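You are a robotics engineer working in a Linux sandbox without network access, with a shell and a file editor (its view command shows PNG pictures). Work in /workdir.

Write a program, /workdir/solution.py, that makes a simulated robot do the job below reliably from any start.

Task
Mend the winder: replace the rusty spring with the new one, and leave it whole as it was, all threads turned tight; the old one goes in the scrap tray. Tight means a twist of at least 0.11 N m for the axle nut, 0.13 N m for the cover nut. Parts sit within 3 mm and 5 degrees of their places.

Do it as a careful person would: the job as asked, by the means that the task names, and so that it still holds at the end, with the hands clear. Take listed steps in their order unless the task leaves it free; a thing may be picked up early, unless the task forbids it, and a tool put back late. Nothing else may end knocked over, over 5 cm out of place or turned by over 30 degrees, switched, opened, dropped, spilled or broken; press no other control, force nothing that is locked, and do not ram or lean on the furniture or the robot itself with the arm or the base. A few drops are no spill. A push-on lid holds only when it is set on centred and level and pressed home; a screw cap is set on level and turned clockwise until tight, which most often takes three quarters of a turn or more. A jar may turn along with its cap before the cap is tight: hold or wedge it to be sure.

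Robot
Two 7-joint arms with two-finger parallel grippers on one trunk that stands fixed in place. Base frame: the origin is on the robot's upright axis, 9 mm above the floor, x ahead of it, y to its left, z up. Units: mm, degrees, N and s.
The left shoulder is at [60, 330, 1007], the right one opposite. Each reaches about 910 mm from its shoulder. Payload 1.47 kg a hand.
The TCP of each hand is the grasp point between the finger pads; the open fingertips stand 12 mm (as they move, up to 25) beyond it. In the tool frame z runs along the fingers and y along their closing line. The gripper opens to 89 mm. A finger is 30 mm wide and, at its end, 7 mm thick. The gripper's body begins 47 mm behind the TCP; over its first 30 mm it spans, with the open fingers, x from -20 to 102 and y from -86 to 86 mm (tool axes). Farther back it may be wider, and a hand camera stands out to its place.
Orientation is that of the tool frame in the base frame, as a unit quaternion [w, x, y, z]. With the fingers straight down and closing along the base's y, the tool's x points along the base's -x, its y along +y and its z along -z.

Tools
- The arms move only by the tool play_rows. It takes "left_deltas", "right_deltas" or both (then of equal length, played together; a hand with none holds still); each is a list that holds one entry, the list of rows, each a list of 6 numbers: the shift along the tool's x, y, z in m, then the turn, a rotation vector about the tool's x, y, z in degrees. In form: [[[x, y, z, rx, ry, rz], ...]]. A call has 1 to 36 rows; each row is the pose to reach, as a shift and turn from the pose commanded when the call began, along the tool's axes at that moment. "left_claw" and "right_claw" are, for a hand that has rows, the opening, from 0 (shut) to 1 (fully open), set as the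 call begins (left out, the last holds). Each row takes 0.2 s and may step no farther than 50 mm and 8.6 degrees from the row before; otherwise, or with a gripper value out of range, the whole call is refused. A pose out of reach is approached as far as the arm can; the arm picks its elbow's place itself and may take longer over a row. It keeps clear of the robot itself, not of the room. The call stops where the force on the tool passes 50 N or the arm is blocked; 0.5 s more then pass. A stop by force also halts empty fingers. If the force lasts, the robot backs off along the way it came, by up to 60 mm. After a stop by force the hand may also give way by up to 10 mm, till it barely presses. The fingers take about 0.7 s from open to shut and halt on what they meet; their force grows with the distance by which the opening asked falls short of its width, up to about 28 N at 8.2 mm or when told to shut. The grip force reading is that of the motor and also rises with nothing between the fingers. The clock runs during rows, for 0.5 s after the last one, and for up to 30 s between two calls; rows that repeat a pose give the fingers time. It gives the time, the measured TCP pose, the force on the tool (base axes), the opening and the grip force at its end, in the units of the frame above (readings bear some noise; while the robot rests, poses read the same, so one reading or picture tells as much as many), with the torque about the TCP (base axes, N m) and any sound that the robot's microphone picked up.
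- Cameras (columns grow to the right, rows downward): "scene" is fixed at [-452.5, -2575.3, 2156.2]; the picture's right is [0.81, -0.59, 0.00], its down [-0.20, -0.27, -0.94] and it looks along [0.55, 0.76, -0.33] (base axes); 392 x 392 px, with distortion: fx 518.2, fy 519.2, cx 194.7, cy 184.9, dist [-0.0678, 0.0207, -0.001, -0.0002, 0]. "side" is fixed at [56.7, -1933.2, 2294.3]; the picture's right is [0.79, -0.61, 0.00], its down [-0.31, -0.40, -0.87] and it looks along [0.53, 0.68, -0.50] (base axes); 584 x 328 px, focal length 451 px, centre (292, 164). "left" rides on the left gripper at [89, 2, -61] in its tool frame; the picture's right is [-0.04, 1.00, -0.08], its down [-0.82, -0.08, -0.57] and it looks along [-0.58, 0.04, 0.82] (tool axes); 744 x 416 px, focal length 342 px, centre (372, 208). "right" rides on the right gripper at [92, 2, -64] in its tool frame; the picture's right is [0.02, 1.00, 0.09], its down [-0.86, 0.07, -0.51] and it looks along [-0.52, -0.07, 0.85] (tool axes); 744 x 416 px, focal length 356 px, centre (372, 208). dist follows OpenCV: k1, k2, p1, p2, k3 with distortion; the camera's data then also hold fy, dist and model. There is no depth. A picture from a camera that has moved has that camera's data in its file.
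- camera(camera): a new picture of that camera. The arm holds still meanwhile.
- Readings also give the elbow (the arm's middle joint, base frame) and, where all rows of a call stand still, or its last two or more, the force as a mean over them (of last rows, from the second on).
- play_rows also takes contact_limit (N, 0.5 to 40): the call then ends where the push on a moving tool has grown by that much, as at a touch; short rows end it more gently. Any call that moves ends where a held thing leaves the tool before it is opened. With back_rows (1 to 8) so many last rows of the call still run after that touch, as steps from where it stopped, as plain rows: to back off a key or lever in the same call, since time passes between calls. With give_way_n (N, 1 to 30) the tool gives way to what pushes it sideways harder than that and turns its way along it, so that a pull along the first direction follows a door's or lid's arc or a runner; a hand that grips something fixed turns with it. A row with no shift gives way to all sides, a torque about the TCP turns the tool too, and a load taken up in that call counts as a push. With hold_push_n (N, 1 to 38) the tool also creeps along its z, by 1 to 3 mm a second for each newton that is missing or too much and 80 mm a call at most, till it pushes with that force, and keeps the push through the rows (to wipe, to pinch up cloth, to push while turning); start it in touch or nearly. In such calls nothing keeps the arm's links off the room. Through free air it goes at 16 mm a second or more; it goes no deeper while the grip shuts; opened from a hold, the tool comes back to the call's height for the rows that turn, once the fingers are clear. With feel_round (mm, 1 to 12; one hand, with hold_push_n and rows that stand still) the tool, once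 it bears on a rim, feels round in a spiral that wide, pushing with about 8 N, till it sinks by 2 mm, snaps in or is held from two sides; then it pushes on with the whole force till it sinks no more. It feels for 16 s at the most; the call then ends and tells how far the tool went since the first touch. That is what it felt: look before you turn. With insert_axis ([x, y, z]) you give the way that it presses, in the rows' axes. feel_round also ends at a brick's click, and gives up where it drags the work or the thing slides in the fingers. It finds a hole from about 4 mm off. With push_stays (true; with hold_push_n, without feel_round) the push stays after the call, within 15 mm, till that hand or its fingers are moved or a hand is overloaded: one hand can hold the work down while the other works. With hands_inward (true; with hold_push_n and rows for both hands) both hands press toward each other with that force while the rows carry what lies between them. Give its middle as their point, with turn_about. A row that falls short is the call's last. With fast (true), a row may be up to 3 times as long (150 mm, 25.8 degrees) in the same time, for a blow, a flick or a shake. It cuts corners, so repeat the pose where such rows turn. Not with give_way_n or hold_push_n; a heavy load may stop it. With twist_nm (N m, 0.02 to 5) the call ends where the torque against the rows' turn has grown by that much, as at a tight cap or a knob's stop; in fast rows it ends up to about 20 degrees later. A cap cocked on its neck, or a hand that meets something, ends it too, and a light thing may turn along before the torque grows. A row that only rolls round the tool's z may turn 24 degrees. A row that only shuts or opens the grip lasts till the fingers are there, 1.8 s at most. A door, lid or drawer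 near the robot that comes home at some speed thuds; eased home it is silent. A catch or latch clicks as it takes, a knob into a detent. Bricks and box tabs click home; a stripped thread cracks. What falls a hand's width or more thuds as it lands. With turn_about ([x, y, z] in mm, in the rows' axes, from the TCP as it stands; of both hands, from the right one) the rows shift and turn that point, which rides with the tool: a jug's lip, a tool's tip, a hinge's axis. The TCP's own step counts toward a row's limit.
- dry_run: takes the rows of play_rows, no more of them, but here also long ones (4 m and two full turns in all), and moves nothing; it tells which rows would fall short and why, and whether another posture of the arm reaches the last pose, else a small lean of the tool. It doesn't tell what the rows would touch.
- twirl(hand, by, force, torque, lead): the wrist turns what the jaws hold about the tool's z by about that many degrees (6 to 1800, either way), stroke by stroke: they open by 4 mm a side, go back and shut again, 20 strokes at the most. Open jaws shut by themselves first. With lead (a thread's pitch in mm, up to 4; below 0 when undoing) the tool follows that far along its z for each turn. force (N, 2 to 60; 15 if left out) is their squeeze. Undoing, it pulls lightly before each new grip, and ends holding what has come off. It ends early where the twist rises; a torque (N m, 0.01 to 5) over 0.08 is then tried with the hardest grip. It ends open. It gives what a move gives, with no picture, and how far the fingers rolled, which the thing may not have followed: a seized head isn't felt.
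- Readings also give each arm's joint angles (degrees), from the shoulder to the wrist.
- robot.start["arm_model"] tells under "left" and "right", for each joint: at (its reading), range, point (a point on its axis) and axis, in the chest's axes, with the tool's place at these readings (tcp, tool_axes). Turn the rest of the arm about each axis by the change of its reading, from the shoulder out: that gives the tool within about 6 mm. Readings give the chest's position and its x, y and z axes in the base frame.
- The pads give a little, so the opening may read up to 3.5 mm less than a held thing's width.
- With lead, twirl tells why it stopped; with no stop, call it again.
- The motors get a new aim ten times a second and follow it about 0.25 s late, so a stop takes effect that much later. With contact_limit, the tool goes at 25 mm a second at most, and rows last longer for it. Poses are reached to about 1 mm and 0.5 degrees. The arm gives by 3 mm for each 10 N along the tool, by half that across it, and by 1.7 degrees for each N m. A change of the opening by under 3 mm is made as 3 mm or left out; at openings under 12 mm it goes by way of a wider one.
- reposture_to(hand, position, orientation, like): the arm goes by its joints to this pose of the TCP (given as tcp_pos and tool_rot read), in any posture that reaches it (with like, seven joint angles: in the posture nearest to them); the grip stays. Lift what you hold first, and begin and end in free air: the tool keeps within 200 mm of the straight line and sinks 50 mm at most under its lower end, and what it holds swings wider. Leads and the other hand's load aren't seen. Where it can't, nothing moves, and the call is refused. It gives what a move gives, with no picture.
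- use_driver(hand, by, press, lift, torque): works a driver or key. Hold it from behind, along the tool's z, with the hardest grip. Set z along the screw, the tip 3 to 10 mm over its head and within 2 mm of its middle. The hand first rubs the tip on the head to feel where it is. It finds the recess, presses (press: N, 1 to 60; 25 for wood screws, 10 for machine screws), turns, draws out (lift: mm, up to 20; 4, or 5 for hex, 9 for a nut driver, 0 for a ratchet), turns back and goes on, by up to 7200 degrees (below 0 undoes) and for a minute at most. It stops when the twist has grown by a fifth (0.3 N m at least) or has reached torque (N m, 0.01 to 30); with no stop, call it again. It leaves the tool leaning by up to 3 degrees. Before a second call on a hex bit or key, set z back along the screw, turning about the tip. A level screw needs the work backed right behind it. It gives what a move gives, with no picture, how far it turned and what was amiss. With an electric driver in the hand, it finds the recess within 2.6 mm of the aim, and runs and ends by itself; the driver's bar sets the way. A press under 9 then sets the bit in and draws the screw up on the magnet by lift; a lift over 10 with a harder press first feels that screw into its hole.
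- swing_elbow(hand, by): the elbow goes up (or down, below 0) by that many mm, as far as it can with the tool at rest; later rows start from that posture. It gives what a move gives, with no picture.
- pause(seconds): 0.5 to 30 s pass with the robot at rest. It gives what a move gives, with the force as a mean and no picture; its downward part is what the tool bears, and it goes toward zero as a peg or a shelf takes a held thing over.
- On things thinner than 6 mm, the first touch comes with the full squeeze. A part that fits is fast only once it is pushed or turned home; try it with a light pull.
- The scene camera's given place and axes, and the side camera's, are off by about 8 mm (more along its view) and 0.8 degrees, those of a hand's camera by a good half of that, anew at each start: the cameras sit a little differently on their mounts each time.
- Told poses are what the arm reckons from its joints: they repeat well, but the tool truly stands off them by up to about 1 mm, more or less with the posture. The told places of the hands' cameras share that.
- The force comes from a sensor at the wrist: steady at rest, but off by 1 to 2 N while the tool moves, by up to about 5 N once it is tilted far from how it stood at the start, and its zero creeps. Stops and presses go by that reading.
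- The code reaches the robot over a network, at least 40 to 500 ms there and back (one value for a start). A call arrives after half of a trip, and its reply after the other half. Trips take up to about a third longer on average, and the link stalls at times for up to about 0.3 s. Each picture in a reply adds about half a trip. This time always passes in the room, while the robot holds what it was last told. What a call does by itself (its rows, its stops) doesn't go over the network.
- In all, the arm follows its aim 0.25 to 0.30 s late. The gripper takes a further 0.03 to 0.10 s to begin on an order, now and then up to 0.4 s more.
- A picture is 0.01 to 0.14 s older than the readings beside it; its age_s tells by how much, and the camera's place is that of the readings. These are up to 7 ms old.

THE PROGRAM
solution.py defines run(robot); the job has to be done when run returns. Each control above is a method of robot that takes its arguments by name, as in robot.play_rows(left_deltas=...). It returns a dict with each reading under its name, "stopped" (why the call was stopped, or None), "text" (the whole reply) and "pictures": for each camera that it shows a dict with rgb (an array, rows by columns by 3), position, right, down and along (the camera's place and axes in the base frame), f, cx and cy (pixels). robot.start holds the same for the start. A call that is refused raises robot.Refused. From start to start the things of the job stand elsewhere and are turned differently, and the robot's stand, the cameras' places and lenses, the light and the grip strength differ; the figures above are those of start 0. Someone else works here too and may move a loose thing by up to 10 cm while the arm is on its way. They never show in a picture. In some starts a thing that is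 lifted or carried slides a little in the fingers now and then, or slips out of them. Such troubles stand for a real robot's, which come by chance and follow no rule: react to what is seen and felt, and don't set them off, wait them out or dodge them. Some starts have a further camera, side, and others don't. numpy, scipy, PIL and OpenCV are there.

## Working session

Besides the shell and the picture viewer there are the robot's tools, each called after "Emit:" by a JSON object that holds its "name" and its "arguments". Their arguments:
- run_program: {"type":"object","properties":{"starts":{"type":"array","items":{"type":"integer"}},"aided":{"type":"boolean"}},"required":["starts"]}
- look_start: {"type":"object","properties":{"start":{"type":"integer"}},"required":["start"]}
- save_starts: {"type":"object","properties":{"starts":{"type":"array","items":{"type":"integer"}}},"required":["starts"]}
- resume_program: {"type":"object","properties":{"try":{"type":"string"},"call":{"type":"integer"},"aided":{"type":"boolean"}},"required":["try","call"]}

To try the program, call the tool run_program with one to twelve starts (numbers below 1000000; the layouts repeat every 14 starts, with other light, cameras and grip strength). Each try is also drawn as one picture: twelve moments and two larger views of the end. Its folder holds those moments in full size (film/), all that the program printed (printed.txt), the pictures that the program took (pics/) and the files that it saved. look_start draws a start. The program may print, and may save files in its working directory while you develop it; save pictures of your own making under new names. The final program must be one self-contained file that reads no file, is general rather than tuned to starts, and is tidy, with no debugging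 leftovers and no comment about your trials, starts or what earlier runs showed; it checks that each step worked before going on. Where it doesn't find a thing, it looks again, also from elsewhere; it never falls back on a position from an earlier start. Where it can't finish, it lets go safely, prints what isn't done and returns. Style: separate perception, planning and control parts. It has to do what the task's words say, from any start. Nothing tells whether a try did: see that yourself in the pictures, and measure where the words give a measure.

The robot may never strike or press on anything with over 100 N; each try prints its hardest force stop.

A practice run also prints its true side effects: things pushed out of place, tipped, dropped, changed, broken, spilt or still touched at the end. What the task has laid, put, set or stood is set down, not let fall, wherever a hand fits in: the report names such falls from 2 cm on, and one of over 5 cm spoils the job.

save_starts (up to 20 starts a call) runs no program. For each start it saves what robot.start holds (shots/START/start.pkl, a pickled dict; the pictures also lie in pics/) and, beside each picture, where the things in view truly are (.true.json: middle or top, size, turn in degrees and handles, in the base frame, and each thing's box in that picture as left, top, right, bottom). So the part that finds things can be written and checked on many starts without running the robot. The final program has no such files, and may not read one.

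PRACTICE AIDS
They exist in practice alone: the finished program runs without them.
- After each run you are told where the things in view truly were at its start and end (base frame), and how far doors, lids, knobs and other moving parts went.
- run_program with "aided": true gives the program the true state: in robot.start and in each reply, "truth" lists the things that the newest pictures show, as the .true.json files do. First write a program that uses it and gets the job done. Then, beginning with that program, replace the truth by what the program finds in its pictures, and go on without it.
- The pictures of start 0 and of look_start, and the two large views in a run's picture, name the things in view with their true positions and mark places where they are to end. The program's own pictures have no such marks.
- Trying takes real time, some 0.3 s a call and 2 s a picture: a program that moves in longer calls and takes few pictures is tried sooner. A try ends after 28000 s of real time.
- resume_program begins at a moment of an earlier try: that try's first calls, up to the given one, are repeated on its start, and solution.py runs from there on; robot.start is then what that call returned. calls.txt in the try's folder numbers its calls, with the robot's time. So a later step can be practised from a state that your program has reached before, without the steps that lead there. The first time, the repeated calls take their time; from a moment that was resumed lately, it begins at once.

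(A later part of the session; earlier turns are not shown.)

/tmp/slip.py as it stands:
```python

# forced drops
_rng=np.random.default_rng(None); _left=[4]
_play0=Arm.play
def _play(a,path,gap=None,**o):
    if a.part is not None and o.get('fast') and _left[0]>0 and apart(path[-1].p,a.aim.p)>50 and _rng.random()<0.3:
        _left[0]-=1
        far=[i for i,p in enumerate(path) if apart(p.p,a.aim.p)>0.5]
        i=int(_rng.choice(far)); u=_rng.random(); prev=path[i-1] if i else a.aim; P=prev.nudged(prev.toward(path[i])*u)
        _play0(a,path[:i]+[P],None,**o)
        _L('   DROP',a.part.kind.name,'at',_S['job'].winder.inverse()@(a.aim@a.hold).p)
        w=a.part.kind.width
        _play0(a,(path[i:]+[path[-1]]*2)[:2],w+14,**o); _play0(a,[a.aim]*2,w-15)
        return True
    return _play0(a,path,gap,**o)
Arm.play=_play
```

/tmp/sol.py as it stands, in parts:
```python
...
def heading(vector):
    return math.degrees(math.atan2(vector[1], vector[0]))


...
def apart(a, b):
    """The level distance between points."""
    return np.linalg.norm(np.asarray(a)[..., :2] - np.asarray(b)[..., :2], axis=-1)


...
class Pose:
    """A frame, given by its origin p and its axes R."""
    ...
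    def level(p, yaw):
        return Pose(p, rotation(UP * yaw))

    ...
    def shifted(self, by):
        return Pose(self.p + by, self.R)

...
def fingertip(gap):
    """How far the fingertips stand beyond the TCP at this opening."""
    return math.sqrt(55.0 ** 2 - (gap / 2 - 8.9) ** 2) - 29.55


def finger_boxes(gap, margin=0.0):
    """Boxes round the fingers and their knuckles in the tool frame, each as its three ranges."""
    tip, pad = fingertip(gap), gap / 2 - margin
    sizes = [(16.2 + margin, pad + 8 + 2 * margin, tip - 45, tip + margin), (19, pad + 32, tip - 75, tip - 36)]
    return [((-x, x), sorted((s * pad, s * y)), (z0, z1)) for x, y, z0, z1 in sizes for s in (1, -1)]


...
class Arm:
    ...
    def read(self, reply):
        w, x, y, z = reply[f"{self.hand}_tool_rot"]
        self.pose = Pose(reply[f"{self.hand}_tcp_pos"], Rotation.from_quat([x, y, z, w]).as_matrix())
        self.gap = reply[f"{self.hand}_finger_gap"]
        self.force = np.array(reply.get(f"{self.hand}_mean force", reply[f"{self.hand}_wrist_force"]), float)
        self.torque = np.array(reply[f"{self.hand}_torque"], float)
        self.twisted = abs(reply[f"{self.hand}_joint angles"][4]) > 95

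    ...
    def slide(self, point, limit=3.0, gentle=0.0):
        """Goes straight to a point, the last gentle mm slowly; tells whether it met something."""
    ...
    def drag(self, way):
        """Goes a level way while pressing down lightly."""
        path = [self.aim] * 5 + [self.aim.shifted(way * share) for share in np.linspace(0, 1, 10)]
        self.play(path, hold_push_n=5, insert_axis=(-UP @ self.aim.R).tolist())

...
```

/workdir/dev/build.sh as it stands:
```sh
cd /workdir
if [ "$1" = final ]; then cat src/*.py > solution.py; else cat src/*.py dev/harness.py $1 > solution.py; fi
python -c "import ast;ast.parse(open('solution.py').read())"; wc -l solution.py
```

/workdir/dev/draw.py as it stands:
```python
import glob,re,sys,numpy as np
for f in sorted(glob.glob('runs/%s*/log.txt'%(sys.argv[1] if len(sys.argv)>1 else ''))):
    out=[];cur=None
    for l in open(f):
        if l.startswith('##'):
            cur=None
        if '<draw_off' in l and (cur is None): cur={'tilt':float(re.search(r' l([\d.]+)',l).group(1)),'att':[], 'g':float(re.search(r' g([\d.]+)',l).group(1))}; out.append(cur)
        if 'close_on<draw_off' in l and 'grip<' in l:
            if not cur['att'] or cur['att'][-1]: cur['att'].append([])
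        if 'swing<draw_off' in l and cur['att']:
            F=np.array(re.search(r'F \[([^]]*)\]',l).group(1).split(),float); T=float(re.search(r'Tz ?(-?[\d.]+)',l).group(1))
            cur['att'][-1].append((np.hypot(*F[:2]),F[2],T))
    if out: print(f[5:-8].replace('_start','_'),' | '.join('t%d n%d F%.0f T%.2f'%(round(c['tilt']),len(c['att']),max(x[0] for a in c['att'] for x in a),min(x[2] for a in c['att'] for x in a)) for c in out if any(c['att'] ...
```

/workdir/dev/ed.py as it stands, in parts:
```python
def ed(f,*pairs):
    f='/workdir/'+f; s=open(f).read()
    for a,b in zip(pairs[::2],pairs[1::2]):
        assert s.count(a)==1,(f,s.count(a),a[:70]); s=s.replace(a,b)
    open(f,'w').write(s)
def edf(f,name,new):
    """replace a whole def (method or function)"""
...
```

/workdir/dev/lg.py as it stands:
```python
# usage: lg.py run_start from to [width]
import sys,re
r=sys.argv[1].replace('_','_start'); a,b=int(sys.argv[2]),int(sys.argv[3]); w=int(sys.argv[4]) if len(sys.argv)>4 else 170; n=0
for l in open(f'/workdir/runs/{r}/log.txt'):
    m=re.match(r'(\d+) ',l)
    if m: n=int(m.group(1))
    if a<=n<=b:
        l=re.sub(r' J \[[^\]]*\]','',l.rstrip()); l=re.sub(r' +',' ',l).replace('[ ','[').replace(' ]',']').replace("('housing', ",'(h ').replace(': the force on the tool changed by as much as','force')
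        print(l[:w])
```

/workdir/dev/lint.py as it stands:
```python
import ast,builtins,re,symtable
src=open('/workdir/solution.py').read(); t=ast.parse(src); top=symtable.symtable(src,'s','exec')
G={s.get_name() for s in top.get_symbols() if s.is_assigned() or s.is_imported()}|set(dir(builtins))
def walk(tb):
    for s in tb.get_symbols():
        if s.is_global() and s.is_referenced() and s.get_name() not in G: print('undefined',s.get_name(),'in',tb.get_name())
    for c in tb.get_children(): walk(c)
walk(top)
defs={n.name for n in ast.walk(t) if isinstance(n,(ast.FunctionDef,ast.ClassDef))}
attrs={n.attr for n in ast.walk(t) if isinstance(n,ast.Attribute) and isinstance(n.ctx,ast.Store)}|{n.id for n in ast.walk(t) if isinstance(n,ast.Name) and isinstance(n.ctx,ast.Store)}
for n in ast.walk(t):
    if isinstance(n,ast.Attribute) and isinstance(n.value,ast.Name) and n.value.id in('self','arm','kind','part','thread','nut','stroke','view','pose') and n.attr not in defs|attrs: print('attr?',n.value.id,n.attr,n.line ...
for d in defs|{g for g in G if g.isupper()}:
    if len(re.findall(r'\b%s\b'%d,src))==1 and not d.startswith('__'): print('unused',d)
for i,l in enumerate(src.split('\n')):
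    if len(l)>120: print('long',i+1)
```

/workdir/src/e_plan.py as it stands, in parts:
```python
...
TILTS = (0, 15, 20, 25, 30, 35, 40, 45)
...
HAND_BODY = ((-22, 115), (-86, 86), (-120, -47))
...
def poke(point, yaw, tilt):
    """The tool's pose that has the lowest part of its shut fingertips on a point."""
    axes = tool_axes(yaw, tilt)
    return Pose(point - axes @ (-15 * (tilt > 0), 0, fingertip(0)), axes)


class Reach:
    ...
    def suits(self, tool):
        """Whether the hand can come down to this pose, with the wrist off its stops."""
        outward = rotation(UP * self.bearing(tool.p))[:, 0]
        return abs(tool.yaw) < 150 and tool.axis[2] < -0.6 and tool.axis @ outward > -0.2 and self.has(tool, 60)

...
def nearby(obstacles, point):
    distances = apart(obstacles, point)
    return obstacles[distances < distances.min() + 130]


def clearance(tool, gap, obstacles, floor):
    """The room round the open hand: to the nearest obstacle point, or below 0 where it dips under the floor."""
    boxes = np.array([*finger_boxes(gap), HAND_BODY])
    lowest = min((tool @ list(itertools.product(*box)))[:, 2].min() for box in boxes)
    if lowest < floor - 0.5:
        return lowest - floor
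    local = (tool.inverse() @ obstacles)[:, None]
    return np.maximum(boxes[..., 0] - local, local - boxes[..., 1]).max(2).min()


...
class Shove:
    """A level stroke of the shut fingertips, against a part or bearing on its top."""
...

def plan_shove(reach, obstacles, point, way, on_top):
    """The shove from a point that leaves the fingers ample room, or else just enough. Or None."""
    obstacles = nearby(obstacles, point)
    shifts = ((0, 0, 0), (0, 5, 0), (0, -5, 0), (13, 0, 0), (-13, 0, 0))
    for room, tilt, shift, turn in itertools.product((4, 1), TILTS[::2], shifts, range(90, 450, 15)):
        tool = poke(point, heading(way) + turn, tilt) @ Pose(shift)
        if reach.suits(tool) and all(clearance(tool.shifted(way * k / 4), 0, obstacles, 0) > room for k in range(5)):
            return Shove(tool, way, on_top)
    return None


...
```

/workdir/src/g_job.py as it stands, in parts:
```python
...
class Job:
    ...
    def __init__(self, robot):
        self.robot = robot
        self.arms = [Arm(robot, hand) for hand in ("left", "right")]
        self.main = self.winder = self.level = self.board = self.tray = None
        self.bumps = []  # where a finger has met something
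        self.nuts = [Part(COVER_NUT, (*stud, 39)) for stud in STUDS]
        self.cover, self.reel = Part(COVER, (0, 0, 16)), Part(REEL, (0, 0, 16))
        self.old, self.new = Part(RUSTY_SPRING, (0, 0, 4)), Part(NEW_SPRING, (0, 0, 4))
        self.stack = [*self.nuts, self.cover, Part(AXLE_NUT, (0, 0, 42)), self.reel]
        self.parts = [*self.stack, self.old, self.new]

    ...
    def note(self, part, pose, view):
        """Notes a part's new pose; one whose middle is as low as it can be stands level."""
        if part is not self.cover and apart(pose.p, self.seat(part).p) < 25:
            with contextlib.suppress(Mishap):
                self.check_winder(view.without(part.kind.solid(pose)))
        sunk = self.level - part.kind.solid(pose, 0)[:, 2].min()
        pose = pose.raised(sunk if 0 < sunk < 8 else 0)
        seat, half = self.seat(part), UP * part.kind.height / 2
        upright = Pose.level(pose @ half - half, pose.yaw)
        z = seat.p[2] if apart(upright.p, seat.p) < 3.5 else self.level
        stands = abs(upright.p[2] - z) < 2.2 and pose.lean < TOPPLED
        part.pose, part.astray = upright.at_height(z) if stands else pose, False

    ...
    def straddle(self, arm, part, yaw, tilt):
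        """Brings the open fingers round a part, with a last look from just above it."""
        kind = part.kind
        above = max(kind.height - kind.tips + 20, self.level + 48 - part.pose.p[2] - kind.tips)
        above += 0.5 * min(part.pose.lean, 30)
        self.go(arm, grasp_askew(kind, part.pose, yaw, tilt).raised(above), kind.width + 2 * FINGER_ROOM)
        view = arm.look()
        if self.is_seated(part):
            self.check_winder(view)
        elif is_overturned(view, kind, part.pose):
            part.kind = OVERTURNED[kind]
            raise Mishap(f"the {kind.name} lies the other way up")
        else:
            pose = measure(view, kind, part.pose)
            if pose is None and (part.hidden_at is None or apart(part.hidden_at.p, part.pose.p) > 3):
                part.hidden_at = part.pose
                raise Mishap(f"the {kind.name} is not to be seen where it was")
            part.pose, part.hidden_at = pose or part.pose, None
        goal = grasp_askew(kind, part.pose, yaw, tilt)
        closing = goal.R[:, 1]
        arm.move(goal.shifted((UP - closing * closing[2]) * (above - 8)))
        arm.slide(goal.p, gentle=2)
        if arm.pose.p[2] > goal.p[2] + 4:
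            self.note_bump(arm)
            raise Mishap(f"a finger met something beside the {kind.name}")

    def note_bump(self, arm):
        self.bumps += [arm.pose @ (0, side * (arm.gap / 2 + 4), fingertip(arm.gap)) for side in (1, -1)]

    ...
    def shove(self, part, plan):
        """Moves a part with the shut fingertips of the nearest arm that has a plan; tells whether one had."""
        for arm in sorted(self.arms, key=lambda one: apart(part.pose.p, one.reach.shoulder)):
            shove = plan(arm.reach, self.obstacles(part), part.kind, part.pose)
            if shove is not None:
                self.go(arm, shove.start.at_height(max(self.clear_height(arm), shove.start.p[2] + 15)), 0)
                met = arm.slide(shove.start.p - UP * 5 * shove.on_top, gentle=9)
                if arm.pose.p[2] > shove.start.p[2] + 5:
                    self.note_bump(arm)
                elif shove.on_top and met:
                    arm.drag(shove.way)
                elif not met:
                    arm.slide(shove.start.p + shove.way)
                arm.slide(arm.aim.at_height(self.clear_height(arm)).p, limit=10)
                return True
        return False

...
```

```bash
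cd /workdir && python dev/lg.py 027_0 84 125 150 | grep -v -E "PIC|view_of" | head -40; python dev/lg.py 027_9 216 226 150 | grep -v -E "PIC|view_of"
```

```text
 = search cover nut [649.2 108.6 745.5] y120.3 l88.2 true [655. 109. 739.] y-88 tilt 90 ERR [-5.8 -0.4 6.5]
 shove plan_righting (array([671.4, 87.6, 776.]), 'y-90 l0', array([-29.7, 29.7, 0.]))
85 t170 L move<go<shove [671.4 87.8 829.2] y-89.9 l0.1 g0.0 F [-0.5 -0.1 0.] Tz0.00
86 t173 L slide<shove<pick_loose [671.6 88.2 791.8] y-89.8 l0.0 g0.0 F [-0.1 -0.2 0.9] Tz0.00 STOP 10 force was asked; the comma
87 t176 L slide<shove<pick_loose [671.2 87.5 829.6] y-89.8 l0.0 g0.0 F [-0.2 0. 0.3] Tz0.00
!! While trying to drop cover nut: the cover nut lay on its side.
 = search cover nut [648.9 108.3 743.8] y73.6 l89.7 true [655. 109. 739.] y-88 tilt 90 ERR [-6.1 -0.7 4.8]
 shove plan_righting (array([663.5, 117.1, 783.9]), 'y-135 l20', array([-29.7, -29.7, 0.]))
92 t188 L move<go<shove [663.4 116.7 829.4] y-135.2 l20.0 g0.0 F [0. 0.2 0.3] Tz0.01
93 t192 L slide<shove<pick_loose [663.3 117. 783.6] y-135.1 l20.0 g0.0 F [-0.2 0.1 0.3] Tz0.01
94 t194 L slide<shove<pick_loose [633.8 87.2 784.5] y-135.1 l19.9 g0.0 F [-0.2 0. 0.4] Tz0.01
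95 t197 L slide<shove<pick_loose [633.6 87.3 829.8] y-135.1 l19.9 g0.0 F [-0.3 -0.1 0.2] Tz0.00
!! While trying to drop cover nut: the cover nut lay on its side.
 = search cover nut [649.3 108.6 745.2] y-90.0 l89.4 true [655. 109. 739.] y-88 tilt 90 ERR [-5.7 -0.4 6.2]
 shove plan_righting (array([670.3, 134.9, 767.2]), 'y90 l0', array([-21. , -36.4, 0.]))
100 t210 L move<go<shove [670.4 134.5 829.7] y90.2 l0.0 g0.0 F [-0.5 0.2 0.5] Tz0.00
101 t212 L slide<shove<pick_loose [670.6 134.5 792.2] y90.0 l0.0 g0.0 F [0. -0.3 1.2] Tz-0.01 STOP 10 force was asked; the comma
102 t215 L slide<shove<pick_loose [670.3 134.7 829.7] y90.0 l0.0 g0.0 F [-0.2 0.1 0.3] Tz0.00
!! While trying to drop cover nut: the cover nut lay on its side.
 = search cover nut [649.2 108.8 745.4] y-83.0 l89.8 true [655. 109. 739.] y-88 tilt 90 ERR [-5.8 -0.2 6.4]
 shove plan_righting (array([661.3, 119.6, 775.2]), 'y-120 l20', array([-21. , -36.4, 0.]))
107 t228 L move<go<shove [661.3 119.7 829.4] y-120.1 l20.0 g0.0 F [-0.4 0.1 0.4] Tz0.02
108 t232 L slide<shove<pick_loose [662.2 119.9 777.7] y-120.0 l20.0 g0.0 F [-0.4 0.4 1.1] Tz0.02 STOP 17 force was asked; the comma
109 t235 L slide<shove<pick_loose [661.4 119.6 829.7] y-120.0 l19.9 g0.0 F [-0.5 0.2 0.5] Tz0.02
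!! While trying to drop cover nut: the cover nut lay on its side.
 = search cover nut [649.6 108.6 745.9] y-91.1 l89.1 true [655. 109. 739.] y-88 tilt 90 ERR [-5.4 -0.4 6.9]
 shove plan_righting (array([661.6, 119.4, 775.3]), 'y-120 l20', array([-21. , -36.4, 0.]))
114 t247 L move<go<shove [661.6 119.6 829.6] y-120.0 l19.8 g0.0 F [-0.2 0.3 0.6] Tz0.02
115 t251 L slide<shove<pick_loose [661.4 119.3 778.2] y-119.9 l19.8 g0.0 F [0. 0.3 1.2] Tz0.01 STOP 17 force was asked; the comma
116 t254 L slide<shove<pick_loose [661.4 119. 829.2] y-119.9 l19.8 g0.0 F [-0.1 0.1 0.4] Tz0.01
!! While trying to drop cover nut: the cover nut lay on its side.
 = search cover nut [649.4 108.8 745.6] y-80.4 l89.9 true [655. 109. 739.] y-88 tilt 90 ERR [-5.6 -0.2 6.6]
 shove plan_righting (array([661.5, 119.5, 775.2]), 'y-120 l20', array([-21. , -36.4, 0.]))
121 t267 L move<go<shove [661.7 119.3 828.8] y-120.0 l20.0 g0.0 F [-0.3 0.5 0.6] Tz0.02
122 t271 L slide<shove<pick_loose [662.3 119.5 777.7] y-119.9 l20.0 g0.0 F [-0.3 0.4 3.3] Tz0.02
123 t272 L slide<shove<pick_loose [661.1 118.7 775.8] y-119.8 l19.9 g0.0 F [-0.2 0. 0.7] Tz0.01 STOP 3 force was asked; the comman
124 t275 L slide<shove<pick_loose [661.7 119.5 828.9] y-120.3 l19.9 g0.0 F [-0.3 0.3 0.4] Tz0.01
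!! While trying to drop cover nut: the cover nut lay on its side.
 = search cover nut [715.1 204.3 745.2] y-0.7 l0.0 true [714. 204. 746.] y-151 tilt 0 ERR [1.1 0.3 -0.8]
 grip L 80 y27 t0 room-2.8
 grip R 136 y37 t35 room-3.9
 shove plan_freeing (array([724. , 219.7, 791.7]), 'y60 l20', array([0., 45., 0.]))
217 t378 L move<go<shove [724.2 219.3 839.7] y60.1 l20.0 g0.0 F [-0.1 -0.4 0.3] Tz0.01
218 t382 L slide<shove<pick_loose [724.2 219.6 785.4] y59.9 l20.0 g0.0 F [0. -0.7 0.5] Tz0.02
219 t384 L slide<shove<pick_loose [724.2 264.7 791.7] y59.9 l20.0 g0.0 F [0.2 -0.6 0.] Tz0.02
220 t387 L slide<shove<pick_loose [724.5 264.6 839.9] y59.9 l20.0 g0.0 F [0.2 -0.6 0.8] Tz0.03
!! While trying to drop cover nut: the fingers had no room round the cover nut.
 = search cover nut [715.2 204.4 745.9] y-0.7 l0.0 true [714. 204. 746.] y-151 tilt 0 ERR [1.2 0.4 -0.1]
 grip L 81 y27 t0 room-2.9
 grip R 135 y37 t35 room-3.8
 shove plan_freeing (array([724.1, 219.9, 791.7]), 'y60 l20', array([0., 45., 0.]))
225 t396 L move<go<shove [723.6 219.1 839.7] y60.0 l20.0 g0.0 F [-0.1 -0.4 0.4] Tz0.01
226 t400 L slide<shove<pick_loose [724.4 219.8 786.9] y60.0 l20.0 g0.0 F [0. -0.7 0.2] Tz0.02
```

```bash
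cd /workdir && grep -n "finger_boxes" src/*.py && python - <<'E'
exec(open('/workdir/dev/ed.py').read())
edf('src/e_plan.py','plan_shove','''
def plan_shove(reach, obstacles, point, way, on_top):
    """The most upright shove from a point that leaves the fingers room, or None."""
    obstacles = nearby(obstacles, point)
    for tilt, ahead, aside, turn in itertools.product(TILTS[::2], (0, 11, -11), (0, 5, -5), range(90, 450, 15)):
        tool = poke(point, heading(way) + turn, tilt) @ Pose((0 if tilt else ahead, aside, 0))
        if reach.suits(tool) and all(clearance(tool.shifted(way * k / 4), 0, obstacles, 0) > 1 for k in range(5)):
            return Shove(tool, way, on_top)
    return None
''')
ed('src/e_plan.py','''    boxes = np.array([*finger_boxes(gap), HAND_BODY])
''','''    ribs = [((-14, 14), sorted((s * gap / 2, s * (gap / 2 + 12))), (-20, fingertip(gap) - 8)) for s in (1, -1)]
    boxes = np.array([*finger_boxes(gap), *ribs, HAND_BODY])
''')
ed('src/g_job.py','''                if arm.pose.p[2] > shove.start.p[2] + 5:
                    self.note_bump(arm)
                elif shove.on_top and met:
                    arm.drag(shove.way)
                elif not met:
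                    arm.slide(shove.start.p + shove.way)
''','''                self.avoid(arm)
                if not met:
                    arm.slide(shove.start.p + shove.way)
                elif shove.on_top and arm.pose.p[2] < shove.start.p[2] + 5:
                    arm.drag(shove.way)
''','''            self.note_bump(arm)
''','''            self.avoid(arm)
''','''    def note_bump(self, arm):
''','''    def avoid(self, arm):
        """Keeps later tries away from where the fingertips now are, till the part has moved."""
''','''        self.bumps = []  # where a finger has met something
''','''        self.bumps = []  # where the fingers have been in vain
''','''        upright = Pose.level(pose @ half - half, pose.yaw)
''','''        if part.pose is not None and apart(part.pose @ half, pose @ half) > 6:
            self.bumps = []
        upright = Pose.level(pose @ half - half, pose.yaw)
''')
E
cat src/*.py > /tmp/sol.py; python dev/e7.py | cut -c1-150; cat dev/slip.py
```

```text
src/b_shapes.py:54:def finger_boxes(gap, margin=0.0):
src/c_view.py:39:        return self.without(*[self.tool @ list(itertools.product(*box)) for box in finger_boxes(self.gap, margin)])
src/e_plan.py:125:    boxes = np.array([*finger_boxes(gap), HAND_BODY])
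023_0 9 [ 14.7 -62.5   9. ] axis 0 None 5.1s
023_0 9 [ 14.7 -62.5   9. ] axis 90 None 5.2s
023_0 9 [ 14.7 -62.5   9. ] axis 180 None 5.4s
023_0 9 [ 14.7 -62.5   9. ] axis 270 None 5.4s
023_4 4 [ 28.5 -64.3   8.7] axis 0 None 5.7s
023_4 4 [ 28.5 -64.3   8.7] axis 90 None 5.8s
023_4 4 [ 28.5 -64.3   8.7] axis 180 None 6.1s
023_4 4 [ 28.5 -64.3   8.7] axis 270 None 5.8s
023_7 6 [-64.7 -27.6   9.5] axis 0 (array([700. , 159. , 779.6]), 90, 0, array([-42.,   0.,   0.]), 'cos -1.0') 0.1s
023_7 6 [-64.7 -27.6   9.5] axis 90 None 4.1s
023_7 6 [-64.7 -27.6   9.5] axis 180 None 4.1s
023_7 6 [-64.7 -27.6   9.5] axis 270 None 4.1s
023_0 14 [ 45.8 -37.1  14.8] axis 0 None 0.0s
023_0 14 [ 45.8 -37.1  14.8] axis 90 None 0.0s
023_0 14 [ 45.8 -37.1  14.8] axis 180 None 0.0s
023_0 14 [ 45.8 -37.1  14.8] axis 270 None 0.0s
023_4 11 [ 46.2 -32.1  14.2] axis 0 None 0.0s
023_4 11 [ 46.2 -32.1  14.2] axis 90 None 0.0s
023_4 11 [ 46.2 -32.1  14.2] axis 180 None 0.0s
023_4 11 [ 46.2 -32.1  14.2] axis 270 None 0.0s
023_11 22 [-26.4 -48.6  27.1] axis 0 (array([693. , 153. , 809.5]), 0, 0, array([-42.,   0.,   0.]), 'cos -1.0') 0.2s
023_11 22 [-26.4 -48.6  27.1] axis 90 None 2.9s
023_11 22 [-26.4 -48.6  27.1] axis 180 None 3.1s
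023_11 22 [-26.4 -48.6  27.1] axis 270 None 2.7s
023_9 5 [-62.4 -55.2   5.6] axis 0 (array([683.8, 211.2, 782.7]), 75, 0, array([ 7.8, 29. ,  0. ]), 'cos 0.0') 0.3s

# forced drops
_rng=np.random.default_rng(SEED); _left=[COUNT]
_play0=Arm.play
def _play(a,path,gap=None,**o):
    if a.part is not None and o.get('fast') and _left[0]>0 and apart(path[-1].p,a.aim.p)>50 and _rng.random()<PROB:
        _left[0]-=1
        far=[i for i,p in enumerate(path) if apart(p.p,a.aim.p)>0.5]
        i=int(_rng.choice(far)); u=_rng.random(); prev=path[i-1] if i else a.aim; P=prev.nudged(prev.toward(path[i])*u)
        _play0(a,path[:i]+[P],None,**o)
        _L('   DROP',a.part.kind.name,'at',_S['job'].winder.inverse()@(a.aim@a.hold).p)
        w=a.part.kind.width
        _play0(a,(path[i:]+[path[-1]]*2)[:2],w+14,**o); _play0(a,[a.aim]*2,w-15)
        return True
    return _play0(a,path,gap,**o)
Arm.play=_play
```

```bash
cd /workdir && sh dev/build.sh final && python dev/lint.py; sh dev/build.sh
```

```text
1860 solution.py
unused run
1962 solution.py
```

Emit:
{"name": "run_program", "arguments": {"starts": [200,201,202,203,204,205,206,207,208,209,210,211], "aided": true}}

```text
start 200: the program ran to its end; ended at 1122 s after 473 calls; force stops 0; side effects: none; picture: runs/028_start200/film.png
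truly, at the start (base frame, mm): new spring middle [821.0, -20.0, 747.0], turned -89.0 degrees; winder cover middle [720.0, 97.0, 779.0], turned -90.0 degrees; cover nut middle [679.0, 159.0, 786.0], turned -90.0 degrees; cover nut middle [761.0, 35.0, 788.0], turned -132.0 degrees; winder scrap top [692.0, -150.0, 745.0], turned -98.0 degrees; winder work board middle [680.0, 97.0, 738.0], turned -90.0 degrees
truly, at the end (base frame, mm): new spring middle [721.0, 119.0, 751.0], turned -108.0 degrees; winder cover middle [720.0, 97.0, 779.0], turned -91.0 degrees; cover nut middle [680.0, 159.0, 786.0], turned -53.0 degrees; cover nut middle [761.0, 35.0, 786.0], turned 142.0 degrees; rusty spring middle [692.0, -149.0, 751.0], turned -97.0 degrees; winder scrap top [692.0, -150.0, 745.0], turned -98.0 degrees; scrap tray middle [692.0, -150.0, 753.0], turned -98.0 degrees; winder work board middle [681.0, 97.0, 738.0], turned -90.0 degrees; winder housing middle [721.0, 97.0, 766.0], turned -91.0 degrees; shutter winder leaflet middle [968.0, 132.0, 859.0], turned -93.0 degrees
[t1122 c473] The winder is mended and the rusty spring is in the scrap tray.

start 201: the program ran to its end; ended at 1008 s after 433 calls; force stops 0; side effects: none; picture: runs/028_start201/film.png
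truly, at the start (base frame, mm): new spring middle [610.0, 52.0, 757.0], turned 119.0 degrees; winder cover middle [730.0, 124.0, 788.0], turned -86.0 degrees; cover nut middle [685.0, 183.0, 796.0], turned -86.0 degrees; winder scrap top [750.0, -109.0, 755.0], turned 134.0 degrees; winder work board middle [690.0, 121.0, 748.0], turned -86.0 degrees; scrap tray middle [750.0, -109.0, 763.0], turned 134.0 degrees; winder housing middle [730.0, 124.0, 776.0], turned -86.0 degrees
truly, at the end (base frame, mm): new spring middle [729.0, 147.0, 761.0], turned 119.0 degrees; winder cover middle [729.0, 125.0, 788.0], turned -87.0 degrees; cover nut middle [686.0, 184.0, 796.0], turned -54.0 degrees; cover nut middle [775.0, 65.0, 796.0], turned 29.0 degrees; rusty spring middle [750.0, -109.0, 761.0], turned -47.0 degrees; winder scrap top [750.0, -109.0, 755.0], turned 134.0 degrees; winder work board middle [690.0, 121.0, 748.0], turned -86.0 degrees; winder housing middle [730.0, 124.0, 776.0], turned -87.0 degrees; scrap tray middle [750.0, -109.0, 763.0], turned 134.0 degrees
[t1008 c433] The winder is mended and the rusty spring is in the scrap tray.

start 202: the program ran to its end; ended at 954 s after 470 calls; force stops 0; side effects: none; picture: runs/028_start202/film.png
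truly, at the start (base frame, mm): new spring middle [645.0, 82.0, 744.0], turned 133.0 degrees; winder cover middle [737.0, 119.0, 775.0], turned -87.0 degrees; cover nut middle [692.0, 178.0, 783.0], turned -87.0 degrees; cover nut middle [782.0, 59.0, 784.0], turned -8.0 degrees; winder scrap top [756.0, -132.0, 742.0], turned -88.0 degrees; winder work board middle [697.0, 116.0, 735.0], turned -87.0 degrees; scrap tray middle [756.0, -132.0, 750.0], turned -88.0 degrees; winder housing middle [737.0, 119.0, 763.0], turned -87.0 degrees
truly, at the end (base frame, mm): new spring middle [735.0, 142.0, 748.0], turned 163.0 degrees; winder cover middle [735.0, 120.0, 775.0], turned -87.0 degrees; cover nut middle [692.0, 179.0, 783.0], turned -37.0 degrees; cover nut middle [781.0, 60.0, 783.0], turned -143.0 degrees; rusty spring middle [755.0, -129.0, 748.0], turned -88.0 degrees; winder scrap top [756.0, -130.0, 742.0], turned -88.0 degrees; winder work board middle [696.0, 117.0, 735.0], turned -86.0 degrees; winder housing middle [736.0, 120.0, 763.0], turned -87.0 degrees; scrap tray middle [756.0, -130.0, 750.0], turned -88.0 degrees
[t953 c470] The winder is mended and the rusty spring is in the scrap tray.

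start 203: the program ran to its end; ended at 1246 s after 636 calls; force stops 1, the hardest at 50 N; side effects: none; picture: runs/028_start203/film.png
truly, at the start (base frame, mm): new spring middle [725.0, -86.0, 748.0], turned 164.0 degrees; winder cover middle [708.0, 66.0, 779.0], turned -83.0 degrees; cover nut middle [660.0, 122.0, 788.0], turned -34.0 degrees; cover nut middle [756.0, 9.0, 787.0], turned -83.0 degrees; winder scrap top [752.0, -179.0, 746.0], turned 12.0 degrees; winder work board middle [669.0, 61.0, 739.0], turned -83.0 degrees; winder housing middle [708.0, 66.0, 767.0], turned -83.0 degrees
truly, at the end (base frame, mm): winder cover middle [708.0, 67.0, 779.0], turned -83.0 degrees; cover nut middle [660.0, 123.0, 787.0], turned 89.0 degrees; cover nut middle [756.0, 9.0, 787.0], turned -91.0 degrees; rusty spring middle [753.0, -179.0, 752.0], turned -79.0 degrees; winder scrap top [752.0, -179.0, 746.0], turned 12.0 degrees; scrap tray middle [752.0, -179.0, 754.0], turned 12.0 degrees; winder housing middle [708.0, 66.0, 767.0], turned -83.0 degrees; winder work board middle [669.0, 61.0, 739.0], turned -83.0 degrees
[t1246 c636] The winder is mended and the rusty spring is in the scrap tray.

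start 204: the program ran to its end; ended at 1035 s after 472 calls; force stops 1, the hardest at 50 N; side effects: none; picture: runs/028_start204/film.png
truly, at the start (base frame, mm): new spring middle [766.0, 14.0, 748.0], turned 176.0 degrees; winder cover middle [736.0, 135.0, 780.0], turned -94.0 degrees; cover nut middle [699.0, 200.0, 788.0], turned -58.0 degrees; winder scrap top [685.0, -117.0, 746.0], turned 164.0 degrees; winder work board middle [696.0, 138.0, 739.0], turned -94.0 degrees; scrap tray middle [685.0, -117.0, 754.0], turned 164.0 degrees; winder housing middle [736.0, 135.0, 767.0], turned -94.0 degrees
truly, at the end (base frame, mm): new spring middle [737.0, 157.0, 752.0], turned 132.0 degrees; winder cover middle [736.0, 135.0, 780.0], turned -94.0 degrees; cover nut middle [699.0, 200.0, 787.0], turned 75.0 degrees; cover nut middle [772.0, 70.0, 787.0], turned 100.0 degrees; rusty spring middle [686.0, -119.0, 752.0], turned -102.0 degrees; winder scrap top [685.0, -118.0, 746.0], turned 164.0 degrees; winder work board middle [696.0, 138.0, 739.0], turned -94.0 degrees; scrap tray middle [685.0, -118.0, 754.0], turned 164.0 degrees; winder housing middle [736.0, 135.0, 767.0], turned -94.0 degrees
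[t1035 c472] The winder is mended and the rusty spring is in the scrap tray.

start 205: the program ran to its end; ended at 882 s after 435 calls; force stops 0; side effects: none; picture: runs/028_start205/film.png
truly, at the start (base frame, mm): new spring middle [624.0, 75.0, 752.0], turned -121.0 degrees; winder cover middle [745.0, 123.0, 784.0], turned -83.0 degrees; cover nut middle [697.0, 180.0, 792.0], turned 61.0 degrees; cover nut middle [793.0, 66.0, 791.0], turned 52.0 degrees; winder scrap top [744.0, -140.0, 750.0], turned 168.0 degrees; winder work board middle [705.0, 118.0, 743.0], turned -83.0 degrees; scrap tray middle [744.0, -140.0, 758.0], turned 168.0 degrees; winder housing middle [745.0, 123.0, 771.0], turned -83.0 degrees
truly, at the end (base frame, mm): new spring middle [743.0, 145.0, 756.0], turned -71.0 degrees; winder cover middle [745.0, 123.0, 783.0], turned -84.0 degrees; cover nut middle [698.0, 179.0, 791.0], turned -176.0 degrees; cover nut middle [793.0, 66.0, 791.0], turned 167.0 degrees; rusty spring middle [745.0, -141.0, 756.0], turned -104.0 degrees; winder scrap top [745.0, -141.0, 750.0], turned 168.0 degrees; scrap tray middle [745.0, -141.0, 758.0], turned 168.0 degrees; winder work board middle [706.0, 118.0, 743.0], turned -83.0 degrees; winder housing middle [746.0, 123.0, 771.0], turned -83.0 degrees
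[t882 c435] The winder is mended and the rusty spring is in the scrap tray.

start 206: the program ran to its end; ended at 921 s after 452 calls; force stops 0; side effects: none; picture: runs/028_start206/film.png
truly, at the start (base frame, mm): new spring middle [792.0, -5.0, 742.0], turned -175.0 degrees; winder cover middle [728.0, 117.0, 773.0], turned -95.0 degrees; cover nut middle [692.0, 183.0, 781.0], turned 130.0 degrees; cover nut middle [764.0, 52.0, 782.0], turned 47.0 degrees; winder scrap top [678.0, -137.0, 740.0], turned -5.0 degrees; scrap tray middle [678.0, -137.0, 748.0], turned -5.0 degrees; winder work board middle [688.0, 121.0, 733.0], turned -95.0 degrees; winder housing middle [728.0, 117.0, 761.0], turned -95.0 degrees
truly, at the end (base frame, mm): new spring middle [730.0, 139.0, 746.0], turned 179.0 degrees; winder cover middle [727.0, 118.0, 773.0], turned -94.0 degrees; cover nut middle [692.0, 183.0, 781.0], turned -95.0 degrees; cover nut middle [763.0, 53.0, 781.0], turned -124.0 degrees; rusty spring middle [681.0, -136.0, 746.0], turned -95.0 degrees; winder scrap top [678.0, -136.0, 740.0], turned -5.0 degrees; scrap tray middle [678.0, -136.0, 748.0], turned -5.0 degrees; winder work board middle [688.0, 121.0, 733.0], turned -95.0 degrees; winder housing middle [728.0, 118.0, 761.0], turned -95.0 degrees
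[t920 c452] The winder is mended and the rusty spring is in the scrap tray.

start 207: the program ran to its end; ended at 935 s after 457 calls; force stops 0; side effects: none; picture: runs/028_start207/film.png
truly, at the start (base frame, mm): new spring middle [694.0, -20.0, 758.0], turned 87.0 degrees; winder cover middle [723.0, 113.0, 789.0], turned -88.0 degrees; cover nut middle [680.0, 173.0, 797.0], turned -88.0 degrees; cover nut middle [766.0, 53.0, 798.0], turned 100.0 degrees; winder scrap top [732.0, -128.0, 756.0], turned 104.0 degrees; scrap tray middle [732.0, -128.0, 764.0], turned 104.0 degrees; winder work board middle [683.0, 112.0, 749.0], turned -88.0 degrees; winder housing middle [723.0, 113.0, 777.0], turned -88.0 degrees
truly, at the end (base frame, mm): new spring middle [723.0, 135.0, 762.0], turned 86.0 degrees; winder cover middle [723.0, 113.0, 789.0], turned -88.0 degrees; cover nut middle [681.0, 173.0, 797.0], turned -41.0 degrees; cover nut middle [766.0, 52.0, 797.0], turned -81.0 degrees; rusty spring middle [732.0, -128.0, 762.0], turned -76.0 degrees; winder scrap top [732.0, -128.0, 756.0], turned 104.0 degrees; scrap tray middle [732.0, -128.0, 764.0], turned 104.0 degrees; winder work board middle [683.0, 111.0, 749.0], turned -88.0 degrees; winder housing middle [723.0, 113.0, 777.0], turned -88.0 degrees
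[t935 c457] The winder is mended and the rusty spring is in the scrap tray.

start 208: the program ran to its end; ended at 922 s after 446 calls; force stops 0; side effects: none; picture: runs/028_start208/film.png
truly, at the start (base frame, mm): new spring middle [697.0, -52.0, 759.0], turned -119.0 degrees; winder cover middle [734.0, 114.0, 790.0], turned -87.0 degrees; cover nut middle [689.0, 173.0, 798.0], turned 9.0 degrees; cover nut middle [778.0, 54.0, 799.0], turned 3.0 degrees; winder scrap top [748.0, -140.0, 757.0], turned 19.0 degrees; scrap tray middle [748.0, -140.0, 765.0], turned 19.0 degrees; winder work board middle [694.0, 111.0, 750.0], turned -87.0 degrees; winder housing middle [734.0, 114.0, 778.0], turned -87.0 degrees
truly, at the end (base frame, mm): new spring middle [733.0, 135.0, 763.0], turned -120.0 degrees; winder cover middle [733.0, 114.0, 790.0], turned -87.0 degrees; cover nut middle [689.0, 173.0, 798.0], turned 140.0 degrees; cover nut middle [778.0, 53.0, 798.0], turned 162.0 degrees; rusty spring middle [748.0, -141.0, 763.0], turned -71.0 degrees; winder scrap top [748.0, -141.0, 757.0], turned 19.0 degrees; scrap tray middle [748.0, -141.0, 765.0], turned 19.0 degrees; winder work board middle [694.0, 111.0, 750.0], turned -87.0 degrees; winder housing middle [734.0, 113.0, 778.0], turned -87.0 degrees
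[t922 c446] The winder is mended and the rusty spring is in the scrap tray.

start 209: the program ran to its end; ended at 1060 s after 518 calls; force stops 0; side effects: none; picture: runs/028_start209/film.png
truly, at the start (base frame, mm): new spring middle [662.0, -58.0, 746.0], turned 169.0 degrees; winder cover middle [715.0, 73.0, 778.0], turned -93.0 degrees; cover nut middle [677.0, 137.0, 786.0], turned -109.0 degrees; cover nut middle [753.0, 9.0, 787.0], turned -128.0 degrees; winder scrap top [713.0, -182.0, 744.0], turned 50.0 degrees; winder work board middle [675.0, 75.0, 737.0], turned -93.0 degrees; scrap tray middle [713.0, -182.0, 752.0], turned 50.0 degrees; winder housing middle [715.0, 73.0, 765.0], turned -93.0 degrees
truly, at the end (base frame, mm): new spring middle [716.0, 94.0, 750.0], turned 169.0 degrees; winder cover middle [715.0, 73.0, 778.0], turned -93.0 degrees; cover nut middle [678.0, 137.0, 785.0], turned 21.0 degrees; cover nut middle [753.0, 8.0, 785.0], turned 74.0 degrees; rusty spring middle [713.0, -183.0, 750.0], turned -39.0 degrees; winder scrap top [713.0, -183.0, 744.0], turned 51.0 degrees; scrap tray middle [713.0, -183.0, 752.0], turned 51.0 degrees; winder work board middle [675.0, 75.0, 737.0], turned -93.0 degrees; winder housing middle [715.0, 72.0, 765.0], turned -93.0 degrees
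[t1060 c518] The winder is mended and the rusty spring is in the scrap tray.

start 210: the program ran to its end; ended at 937 s after 466 calls; force stops 0; side effects: none; picture: runs/028_start210/film.png
truly, at the start (base frame, mm): new spring middle [815.0, -34.0, 742.0], turned -58.0 degrees; winder cover middle [734.0, 125.0, 773.0], turned -88.0 degrees; cover nut middle [691.0, 186.0, 781.0], turned -88.0 degrees; cover nut middle [776.0, 64.0, 781.0], turned 180.0 degrees; winder scrap top [733.0, -119.0, 740.0], turned 111.0 degrees; scrap tray middle [733.0, -119.0, 748.0], turned 111.0 degrees; winder work board middle [694.0, 124.0, 733.0], turned -88.0 degrees; winder housing middle [734.0, 125.0, 761.0], turned -88.0 degrees
truly, at the end (base frame, mm): new spring middle [733.0, 147.0, 746.0], turned -78.0 degrees; winder cover middle [733.0, 124.0, 773.0], turned -89.0 degrees; cover nut middle [691.0, 186.0, 781.0], turned -47.0 degrees; cover nut middle [776.0, 64.0, 781.0], turned 16.0 degrees; rusty spring middle [733.0, -118.0, 746.0], turned -70.0 degrees; winder scrap top [733.0, -119.0, 740.0], turned 111.0 degrees; winder work board middle [694.0, 124.0, 733.0], turned -88.0 degrees; winder housing middle [734.0, 125.0, 761.0], turned -89.0 degrees; scrap tray middle [733.0, -119.0, 748.0], turned 111.0 degrees
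[t937 c466] The winder is mended and the rusty spring is in the scrap tray.

start 211: the program ran to its end; ended at 1111 s after 513 calls; force stops 0; side effects: none; picture: runs/028_start211/film.png
truly, at the start (base frame, mm): new spring middle [654.0, -69.0, 758.0], turned -44.0 degrees; winder cover middle [730.0, 93.0, 789.0], turned -88.0 degrees; cover nut middle [687.0, 154.0, 797.0], turned -88.0 degrees; cover nut middle [773.0, 33.0, 797.0], turned -88.0 degrees; winder scrap top [719.0, -176.0, 756.0], turned -83.0 degrees; winder work board middle [690.0, 92.0, 749.0], turned -88.0 degrees; winder housing middle [730.0, 93.0, 777.0], turned -88.0 degrees; scrap tray middle [719.0, -176.0, 764.0], turned -83.0 degrees
truly, at the end (base frame, mm): new spring middle [730.0, 115.0, 762.0], turned -43.0 degrees; winder cover middle [730.0, 93.0, 789.0], turned -89.0 degrees; cover nut middle [688.0, 154.0, 797.0], turned -42.0 degrees; cover nut middle [773.0, 32.0, 797.0], turned -149.0 degrees; rusty spring middle [720.0, -175.0, 762.0], turned -83.0 degrees; winder scrap top [719.0, -176.0, 756.0], turned -83.0 degrees; scrap tray middle [719.0, -176.0, 764.0], turned -83.0 degrees; winder work board middle [691.0, 91.0, 749.0], turned -88.0 degrees; winder housing middle [731.0, 93.0, 777.0], turned -88.0 degrees
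[t1111 c513] The winder is mended and the rusty spring is in the scrap tray.
```

```bash
cd /workdir && grep '!! While' runs/028*/log.txt | sed 's/runs.028_start//; s/.log.txt:!! While trying to//'; for r in 203 204; do grep -n -E "STOP" runs/028_start$r/log.txt | grep -v -E "as much as was asked|torque grew|sank and bears" | sed 's/J \[[^]]*\]//' | cut -c1-330; done; python dev/draw.py 028
```

```text
204 fit the new spring: a finger met something beside the new spring.
204 fit the axle nut: the axle nut slipped out.
209:182 t392 L grip<close_on<pick [705.2  87.5 799.3] y6.9 l0.1 g29.5 F [-0.6  0.5  1.5] Tz0.02  STOP  2 : the force on the tool passed its limit at 50 N (the readings are  
189:162 t368 L grip<close_on<pick [736.3 158.1 800.2] y-4.2 l0.1 g30.0 F [-0.6  0.7  1.1] Tz0.01  STOP  2 : the force on the tool passed its limit at 50 N (the readings are  
353:270 t566 L move<go<put_on [651.1 262.5 826.7] y-3.3 l0.3 g7.6 F [ 0.1  0.1 -0.3] Tz0.01  STOP  6 : the held thing left the tool; the commanded pose is now the measu 
028_200 t0 n2 F1 T0.00 | t25 n1 F1 T-0.06 | t0 n1 F0 T-0.02
028_201 t0 n2 F1 T0.00 | t25 n1 F2 T0.04 | t0 n1 F1 T0.00
028_202 t0 n2 F1 T-0.02 | t30 n1 F2 T0.00 | t0 n1 F0 T-0.03
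028_203 t0 n1 F0 T-0.01 | t25 n3 F2 T-0.05 | t0 n1 F1 T0.01
028_204 t0 n1 F1 T-0.01 | t20 n1 F1 T-0.03 | t0 n1 F1 T0.01
028_205 t0 n1 F0 T0.00 | t30 n1 F3 T0.07 | t0 n1 F0 T0.00
028_206 t0 n1 F0 T0.01 | t20 n1 F0 T0.00 | t0 n1 F0 T0.00
028_207 t0 n2 F1 T0.00 | t20 n1 F1 T0.00 | t0 n1 F0 T0.00
028_208 t0 n1 F0 T0.00 | t25 n1 F3 T0.00 | t0 n1 F1 T0.01
028_209 t0 n1 F0 T-0.01 | t25 n1 F1 T-0.03 | t0 n1 F1 T-0.01
028_210 t0 n2 F1 T-0.01 | t25 n1 F0 T-0.04 | t0 n1 F1 T-0.01
028_211 t0 n2 F2 T-0.02 | t30 n2 F3 T-0.02 | t0 n1 F0 T-0.02
```

```bash
cd /workdir && python dev/lg.py 028_203 175 185 170; python dev/lg.py 028_204 156 164 170; grep "^##" runs/028_start203/log.txt | cut -c1-70; grep -B12 -A12 "a finger met" runs/028_start204/log.txt | sed 's/J \[[^]]*\]//' | cut -c1-170
```

```text
175 t383 L move<go<view_of [684. 109.7 899.9] y-20.5 l19.9 g88.8 F [-0.7 0. -0.1] Tz0.00
176 PIC v016 view_of<find<remove (h [708.0, 66.0, 767.0], -83.0, 0)
 = spot8 z758 reel [705.5 87.5 758.6] y0.0 l0.0 true [706. 88. 758.] y-85 tilt 0 ERR [-0.5 -0.5 0.6]
177 t385 L move<go<straddle [705.7 87.9 829.1] y7.0 l0.2 g39.1 F [-0.4 -0.1 0.1] Tz0.01
178 PIC v017 straddle<pick<remove (h [708.0, 66.0, 767.0], -83.0, 0)
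 = winder winder housing [705.6 87.7 742.] y-83.2 l0.0 true [705.3 87.8 742.] y-83 tilt 0 ERR [0.3 -0.1 0.]
179 t387 L move<straddle<pick [705.6 87.8 821.5] y6.9 l0.2 g39.1 F [-0.4 0.1 0.2] Tz0.01
180 t389 L slide<straddle<pick [705.7 87.4 799.9] y6.9 l0.2 g39.1 F [-0.1 0.3 0.2] Tz0.01
181 t390 L grip<close_on<pick [705.8 87.4 800.3] y6.9 l0.2 g39.1 F [-0. 0.2 0.3] Tz0.02
182 t392 L grip<close_on<pick [705.2 87.5 799.3] y6.9 l0.1 g29.5 F [-0.6 0.5 1.5] Tz0.02 STOP 2 : the force on the tool passed its limit at 50 N (the readings are
183 t394 L slide<draw_up<pick [705.6 87.6 837.5] y6.9 l0.3 g29.5 F [0.3 0. -0.6] Tz0.01
 spot reel [579.4 78.2 741.8]
184 t396 L move<go<lay_down [579.1 78.5 840.5] y6.9 l0.2 g29.5 F [-0.4 0. -1.4] Tz0.01
185 t400 L slide<lay_down<park [579.1 78.2 783.5] y6.9 l0.2 g29.5 F [0.6 -0.2 0.1] Tz0.01 STOP 16 force was asked; the comma
156 PIC v016 view_of<find<remove (h [736.0, 135.0, 767.0], -93.0, 0)
 = spot8 z758 reel [736.9 157.9 758.] y0.0 l0.0 true [737. 157. 758.] y-93 tilt 0 ERR [-0.1 0.9 -0.]
157 t362 L move<go<straddle [736.6 158.6 828.] y-4.1 l0.2 g39.3 F [-0.6 0.7 -0.8] Tz0.01
158 PIC v017 straddle<pick<remove (h [736.0, 135.0, 767.0], -93.0, 0)
 = winder winder housing [737.2 157.9 741.9] y-93.4 l0.0 true [737.2 157. 742.] y-93 tilt 0 ERR [0. 0.9 -0.1]
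159 t363 L move<straddle<pick [737.1 157.6 821.3] y-4.1 l0.1 g39.3 F [-0.3 0.3 -0.1] Tz0.00
160 t365 L slide<straddle<pick [737. 158. 800.4] y-4.2 l0.1 g39.3 F [0. 0.4 -0.1] Tz0.02
161 t367 L grip<close_on<pick [736.8 157.9 800.4] y-4.2 l0.1 g39.3 F [-0. 0.5 -0.] Tz0.01
162 t368 L grip<close_on<pick [736.3 158.1 800.2] y-4.2 l0.1 g30.0 F [-0.6 0.7 1.1] Tz0.01 STOP 2 : the force on the tool passed its limit at 50 N (the readings are
163 t371 L slide<draw_up<pick [736.3 158.2 837.8] y-4.2 l0.1 g30.0 F [-0.2 0.6 -1.1] Tz0.01
 spot reel [611.2 169.5 742.1]
164 t373 L move<go<lay_down [609.8 169.2 841.3] y-4.2 l0.1 g30.0 F [-0.6 0.7 -0.8] Tz0.00
## 0 find the winder call 0 t 0 cpu 0
## 1 take off the cover nut call 17 t 29.2 cpu 1
## 2 take off the cover nut call 51 t 114.6 cpu 1
## 3 take off the cover call 126 t 263.4 cpu 2
## 4 take off the axle nut call 139 t 289.1 cpu 2
## 5 take off the reel call 174 t 380.5 cpu 2
## 6 take off the rusty spring call 187 t 403.7 cpu 2
## 7 lay the rusty spring in the scrap tray call 200 t 428.8 cpu 2
## 8 fit the new spring call 222 t 471.4 cpu 3
## 9 fit the reel call 256 t 537.8 cpu 4
## 10 fit the axle nut call 274 t 565.3 cpu 4
## 11 fit the cover call 326 t 695.5 cpu 4
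## 12 fit the cover nut call 344 t 726.2 cpu 5
## 13 fit the cover nut call 586 t 1118.1 cpu 6
202 t450 L move<go<view_of [733.9  12.7 863.3] y-24.3 l19.9 g88.8 F [-0.3  0.5  0.3] Tz-0.01   
203 PIC v025 view_of<find<install ('housing', [735.0, 135.0, 767.0], -94.0, 0)
   = spot8 z729 new spring [764.8  16.7 731. ] y0.0 l0.0 true [766.  14. 742.] y176 tilt 0 ERR [ -1.2   2.7 -11. ]
   grip L 29 y-64 t20 room4.4
   grip L 29 y-64 t20 room4.4
   grip R 41 y76 t30 room4.2
204 t453 L move<go<straddle [763.   18.4 815.7] y-63.9 l20.0 g60.1 F [0.  0.6 0.4] Tz0.00   
205 PIC v026 straddle<pick<pick_loose ('housing', [735.0, 135.0, 767.0], -94.0, 0)
   = spot10 z729 new spring [763.4  19.7 725. ] y0.0 l0.0 true [766.  14. 742.] y176 tilt 0 ERR [ -2.6   5.7 -17. ]
   = measure new spring [764.1  18.4 729.3] y0.0 l0.0 true [766.  14. 742.] y176 tilt 0 ERR [ -1.9   4.4 -12.7]
206 t455 L move<straddle<pick [763.5  20.  808.8] y-63.9 l20.0 g60.1 F [-0.1  0.5  0.3] Tz0.01   
207 t458 L slide<straddle<pick [762.9  20.3 767.4] y-63.9 l19.9 g60.1 F [0.1 0.4 0.6] Tz0.00  STOP  10 : the force on the tool changed by as much as was asked; the comma 
!! While trying to fit the new spring: a finger met something beside the new spring.
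208 t460 L grip<free_hand [762.9  20.3 767.4] y-63.9 l19.9 g68.6 F [-0.1  0.4  0.2] Tz0.00   
209 t463 L slide<free_hand [762.9  19.8 828.5] y-63.9 l19.9 g68.6 F [-0.2  0.3  0.1] Tz0.01   
210 t465 L move<go<view_of [730.9  16.2 862.6] y-23.7 l20.2 g88.8 F [0.  0.8 0.3] Tz-0.04   
211 PIC v027 view_of<find<install ('housing', [735.0, 135.0, 767.0], -94.0, 0)
212 t467 L move<go<view_of [731.1  87.7 862.8] y-18.3 l20.0 g88.8 F [-0.3  0.4  0.1] Tz-0.01   
213 PIC v028 view_of<find<install ('housing', [735.0, 135.0, 767.0], -94.0, 0)
   = search new spring [766.5  14.  741.3] y0.0 l0.0 true [766.  14. 742.] y176 tilt 0 ERR [ 0.5  0.  -0.7]
   grip L 38 y16 t20 room2.0
   grip L 38 y16 t20 room2.0
   grip R 30 y46 t20 room3.8
214 t471 L move<go<straddle [764.4  13.6 815.1] y16.3 l20.1 g60.1 F [-0.4  0.5  0.3] Tz-0.02   
215 PIC v029 straddle<pick<pick_loose ('housing', [735.0, 135.0, 767.0], -94.0, 0)
```

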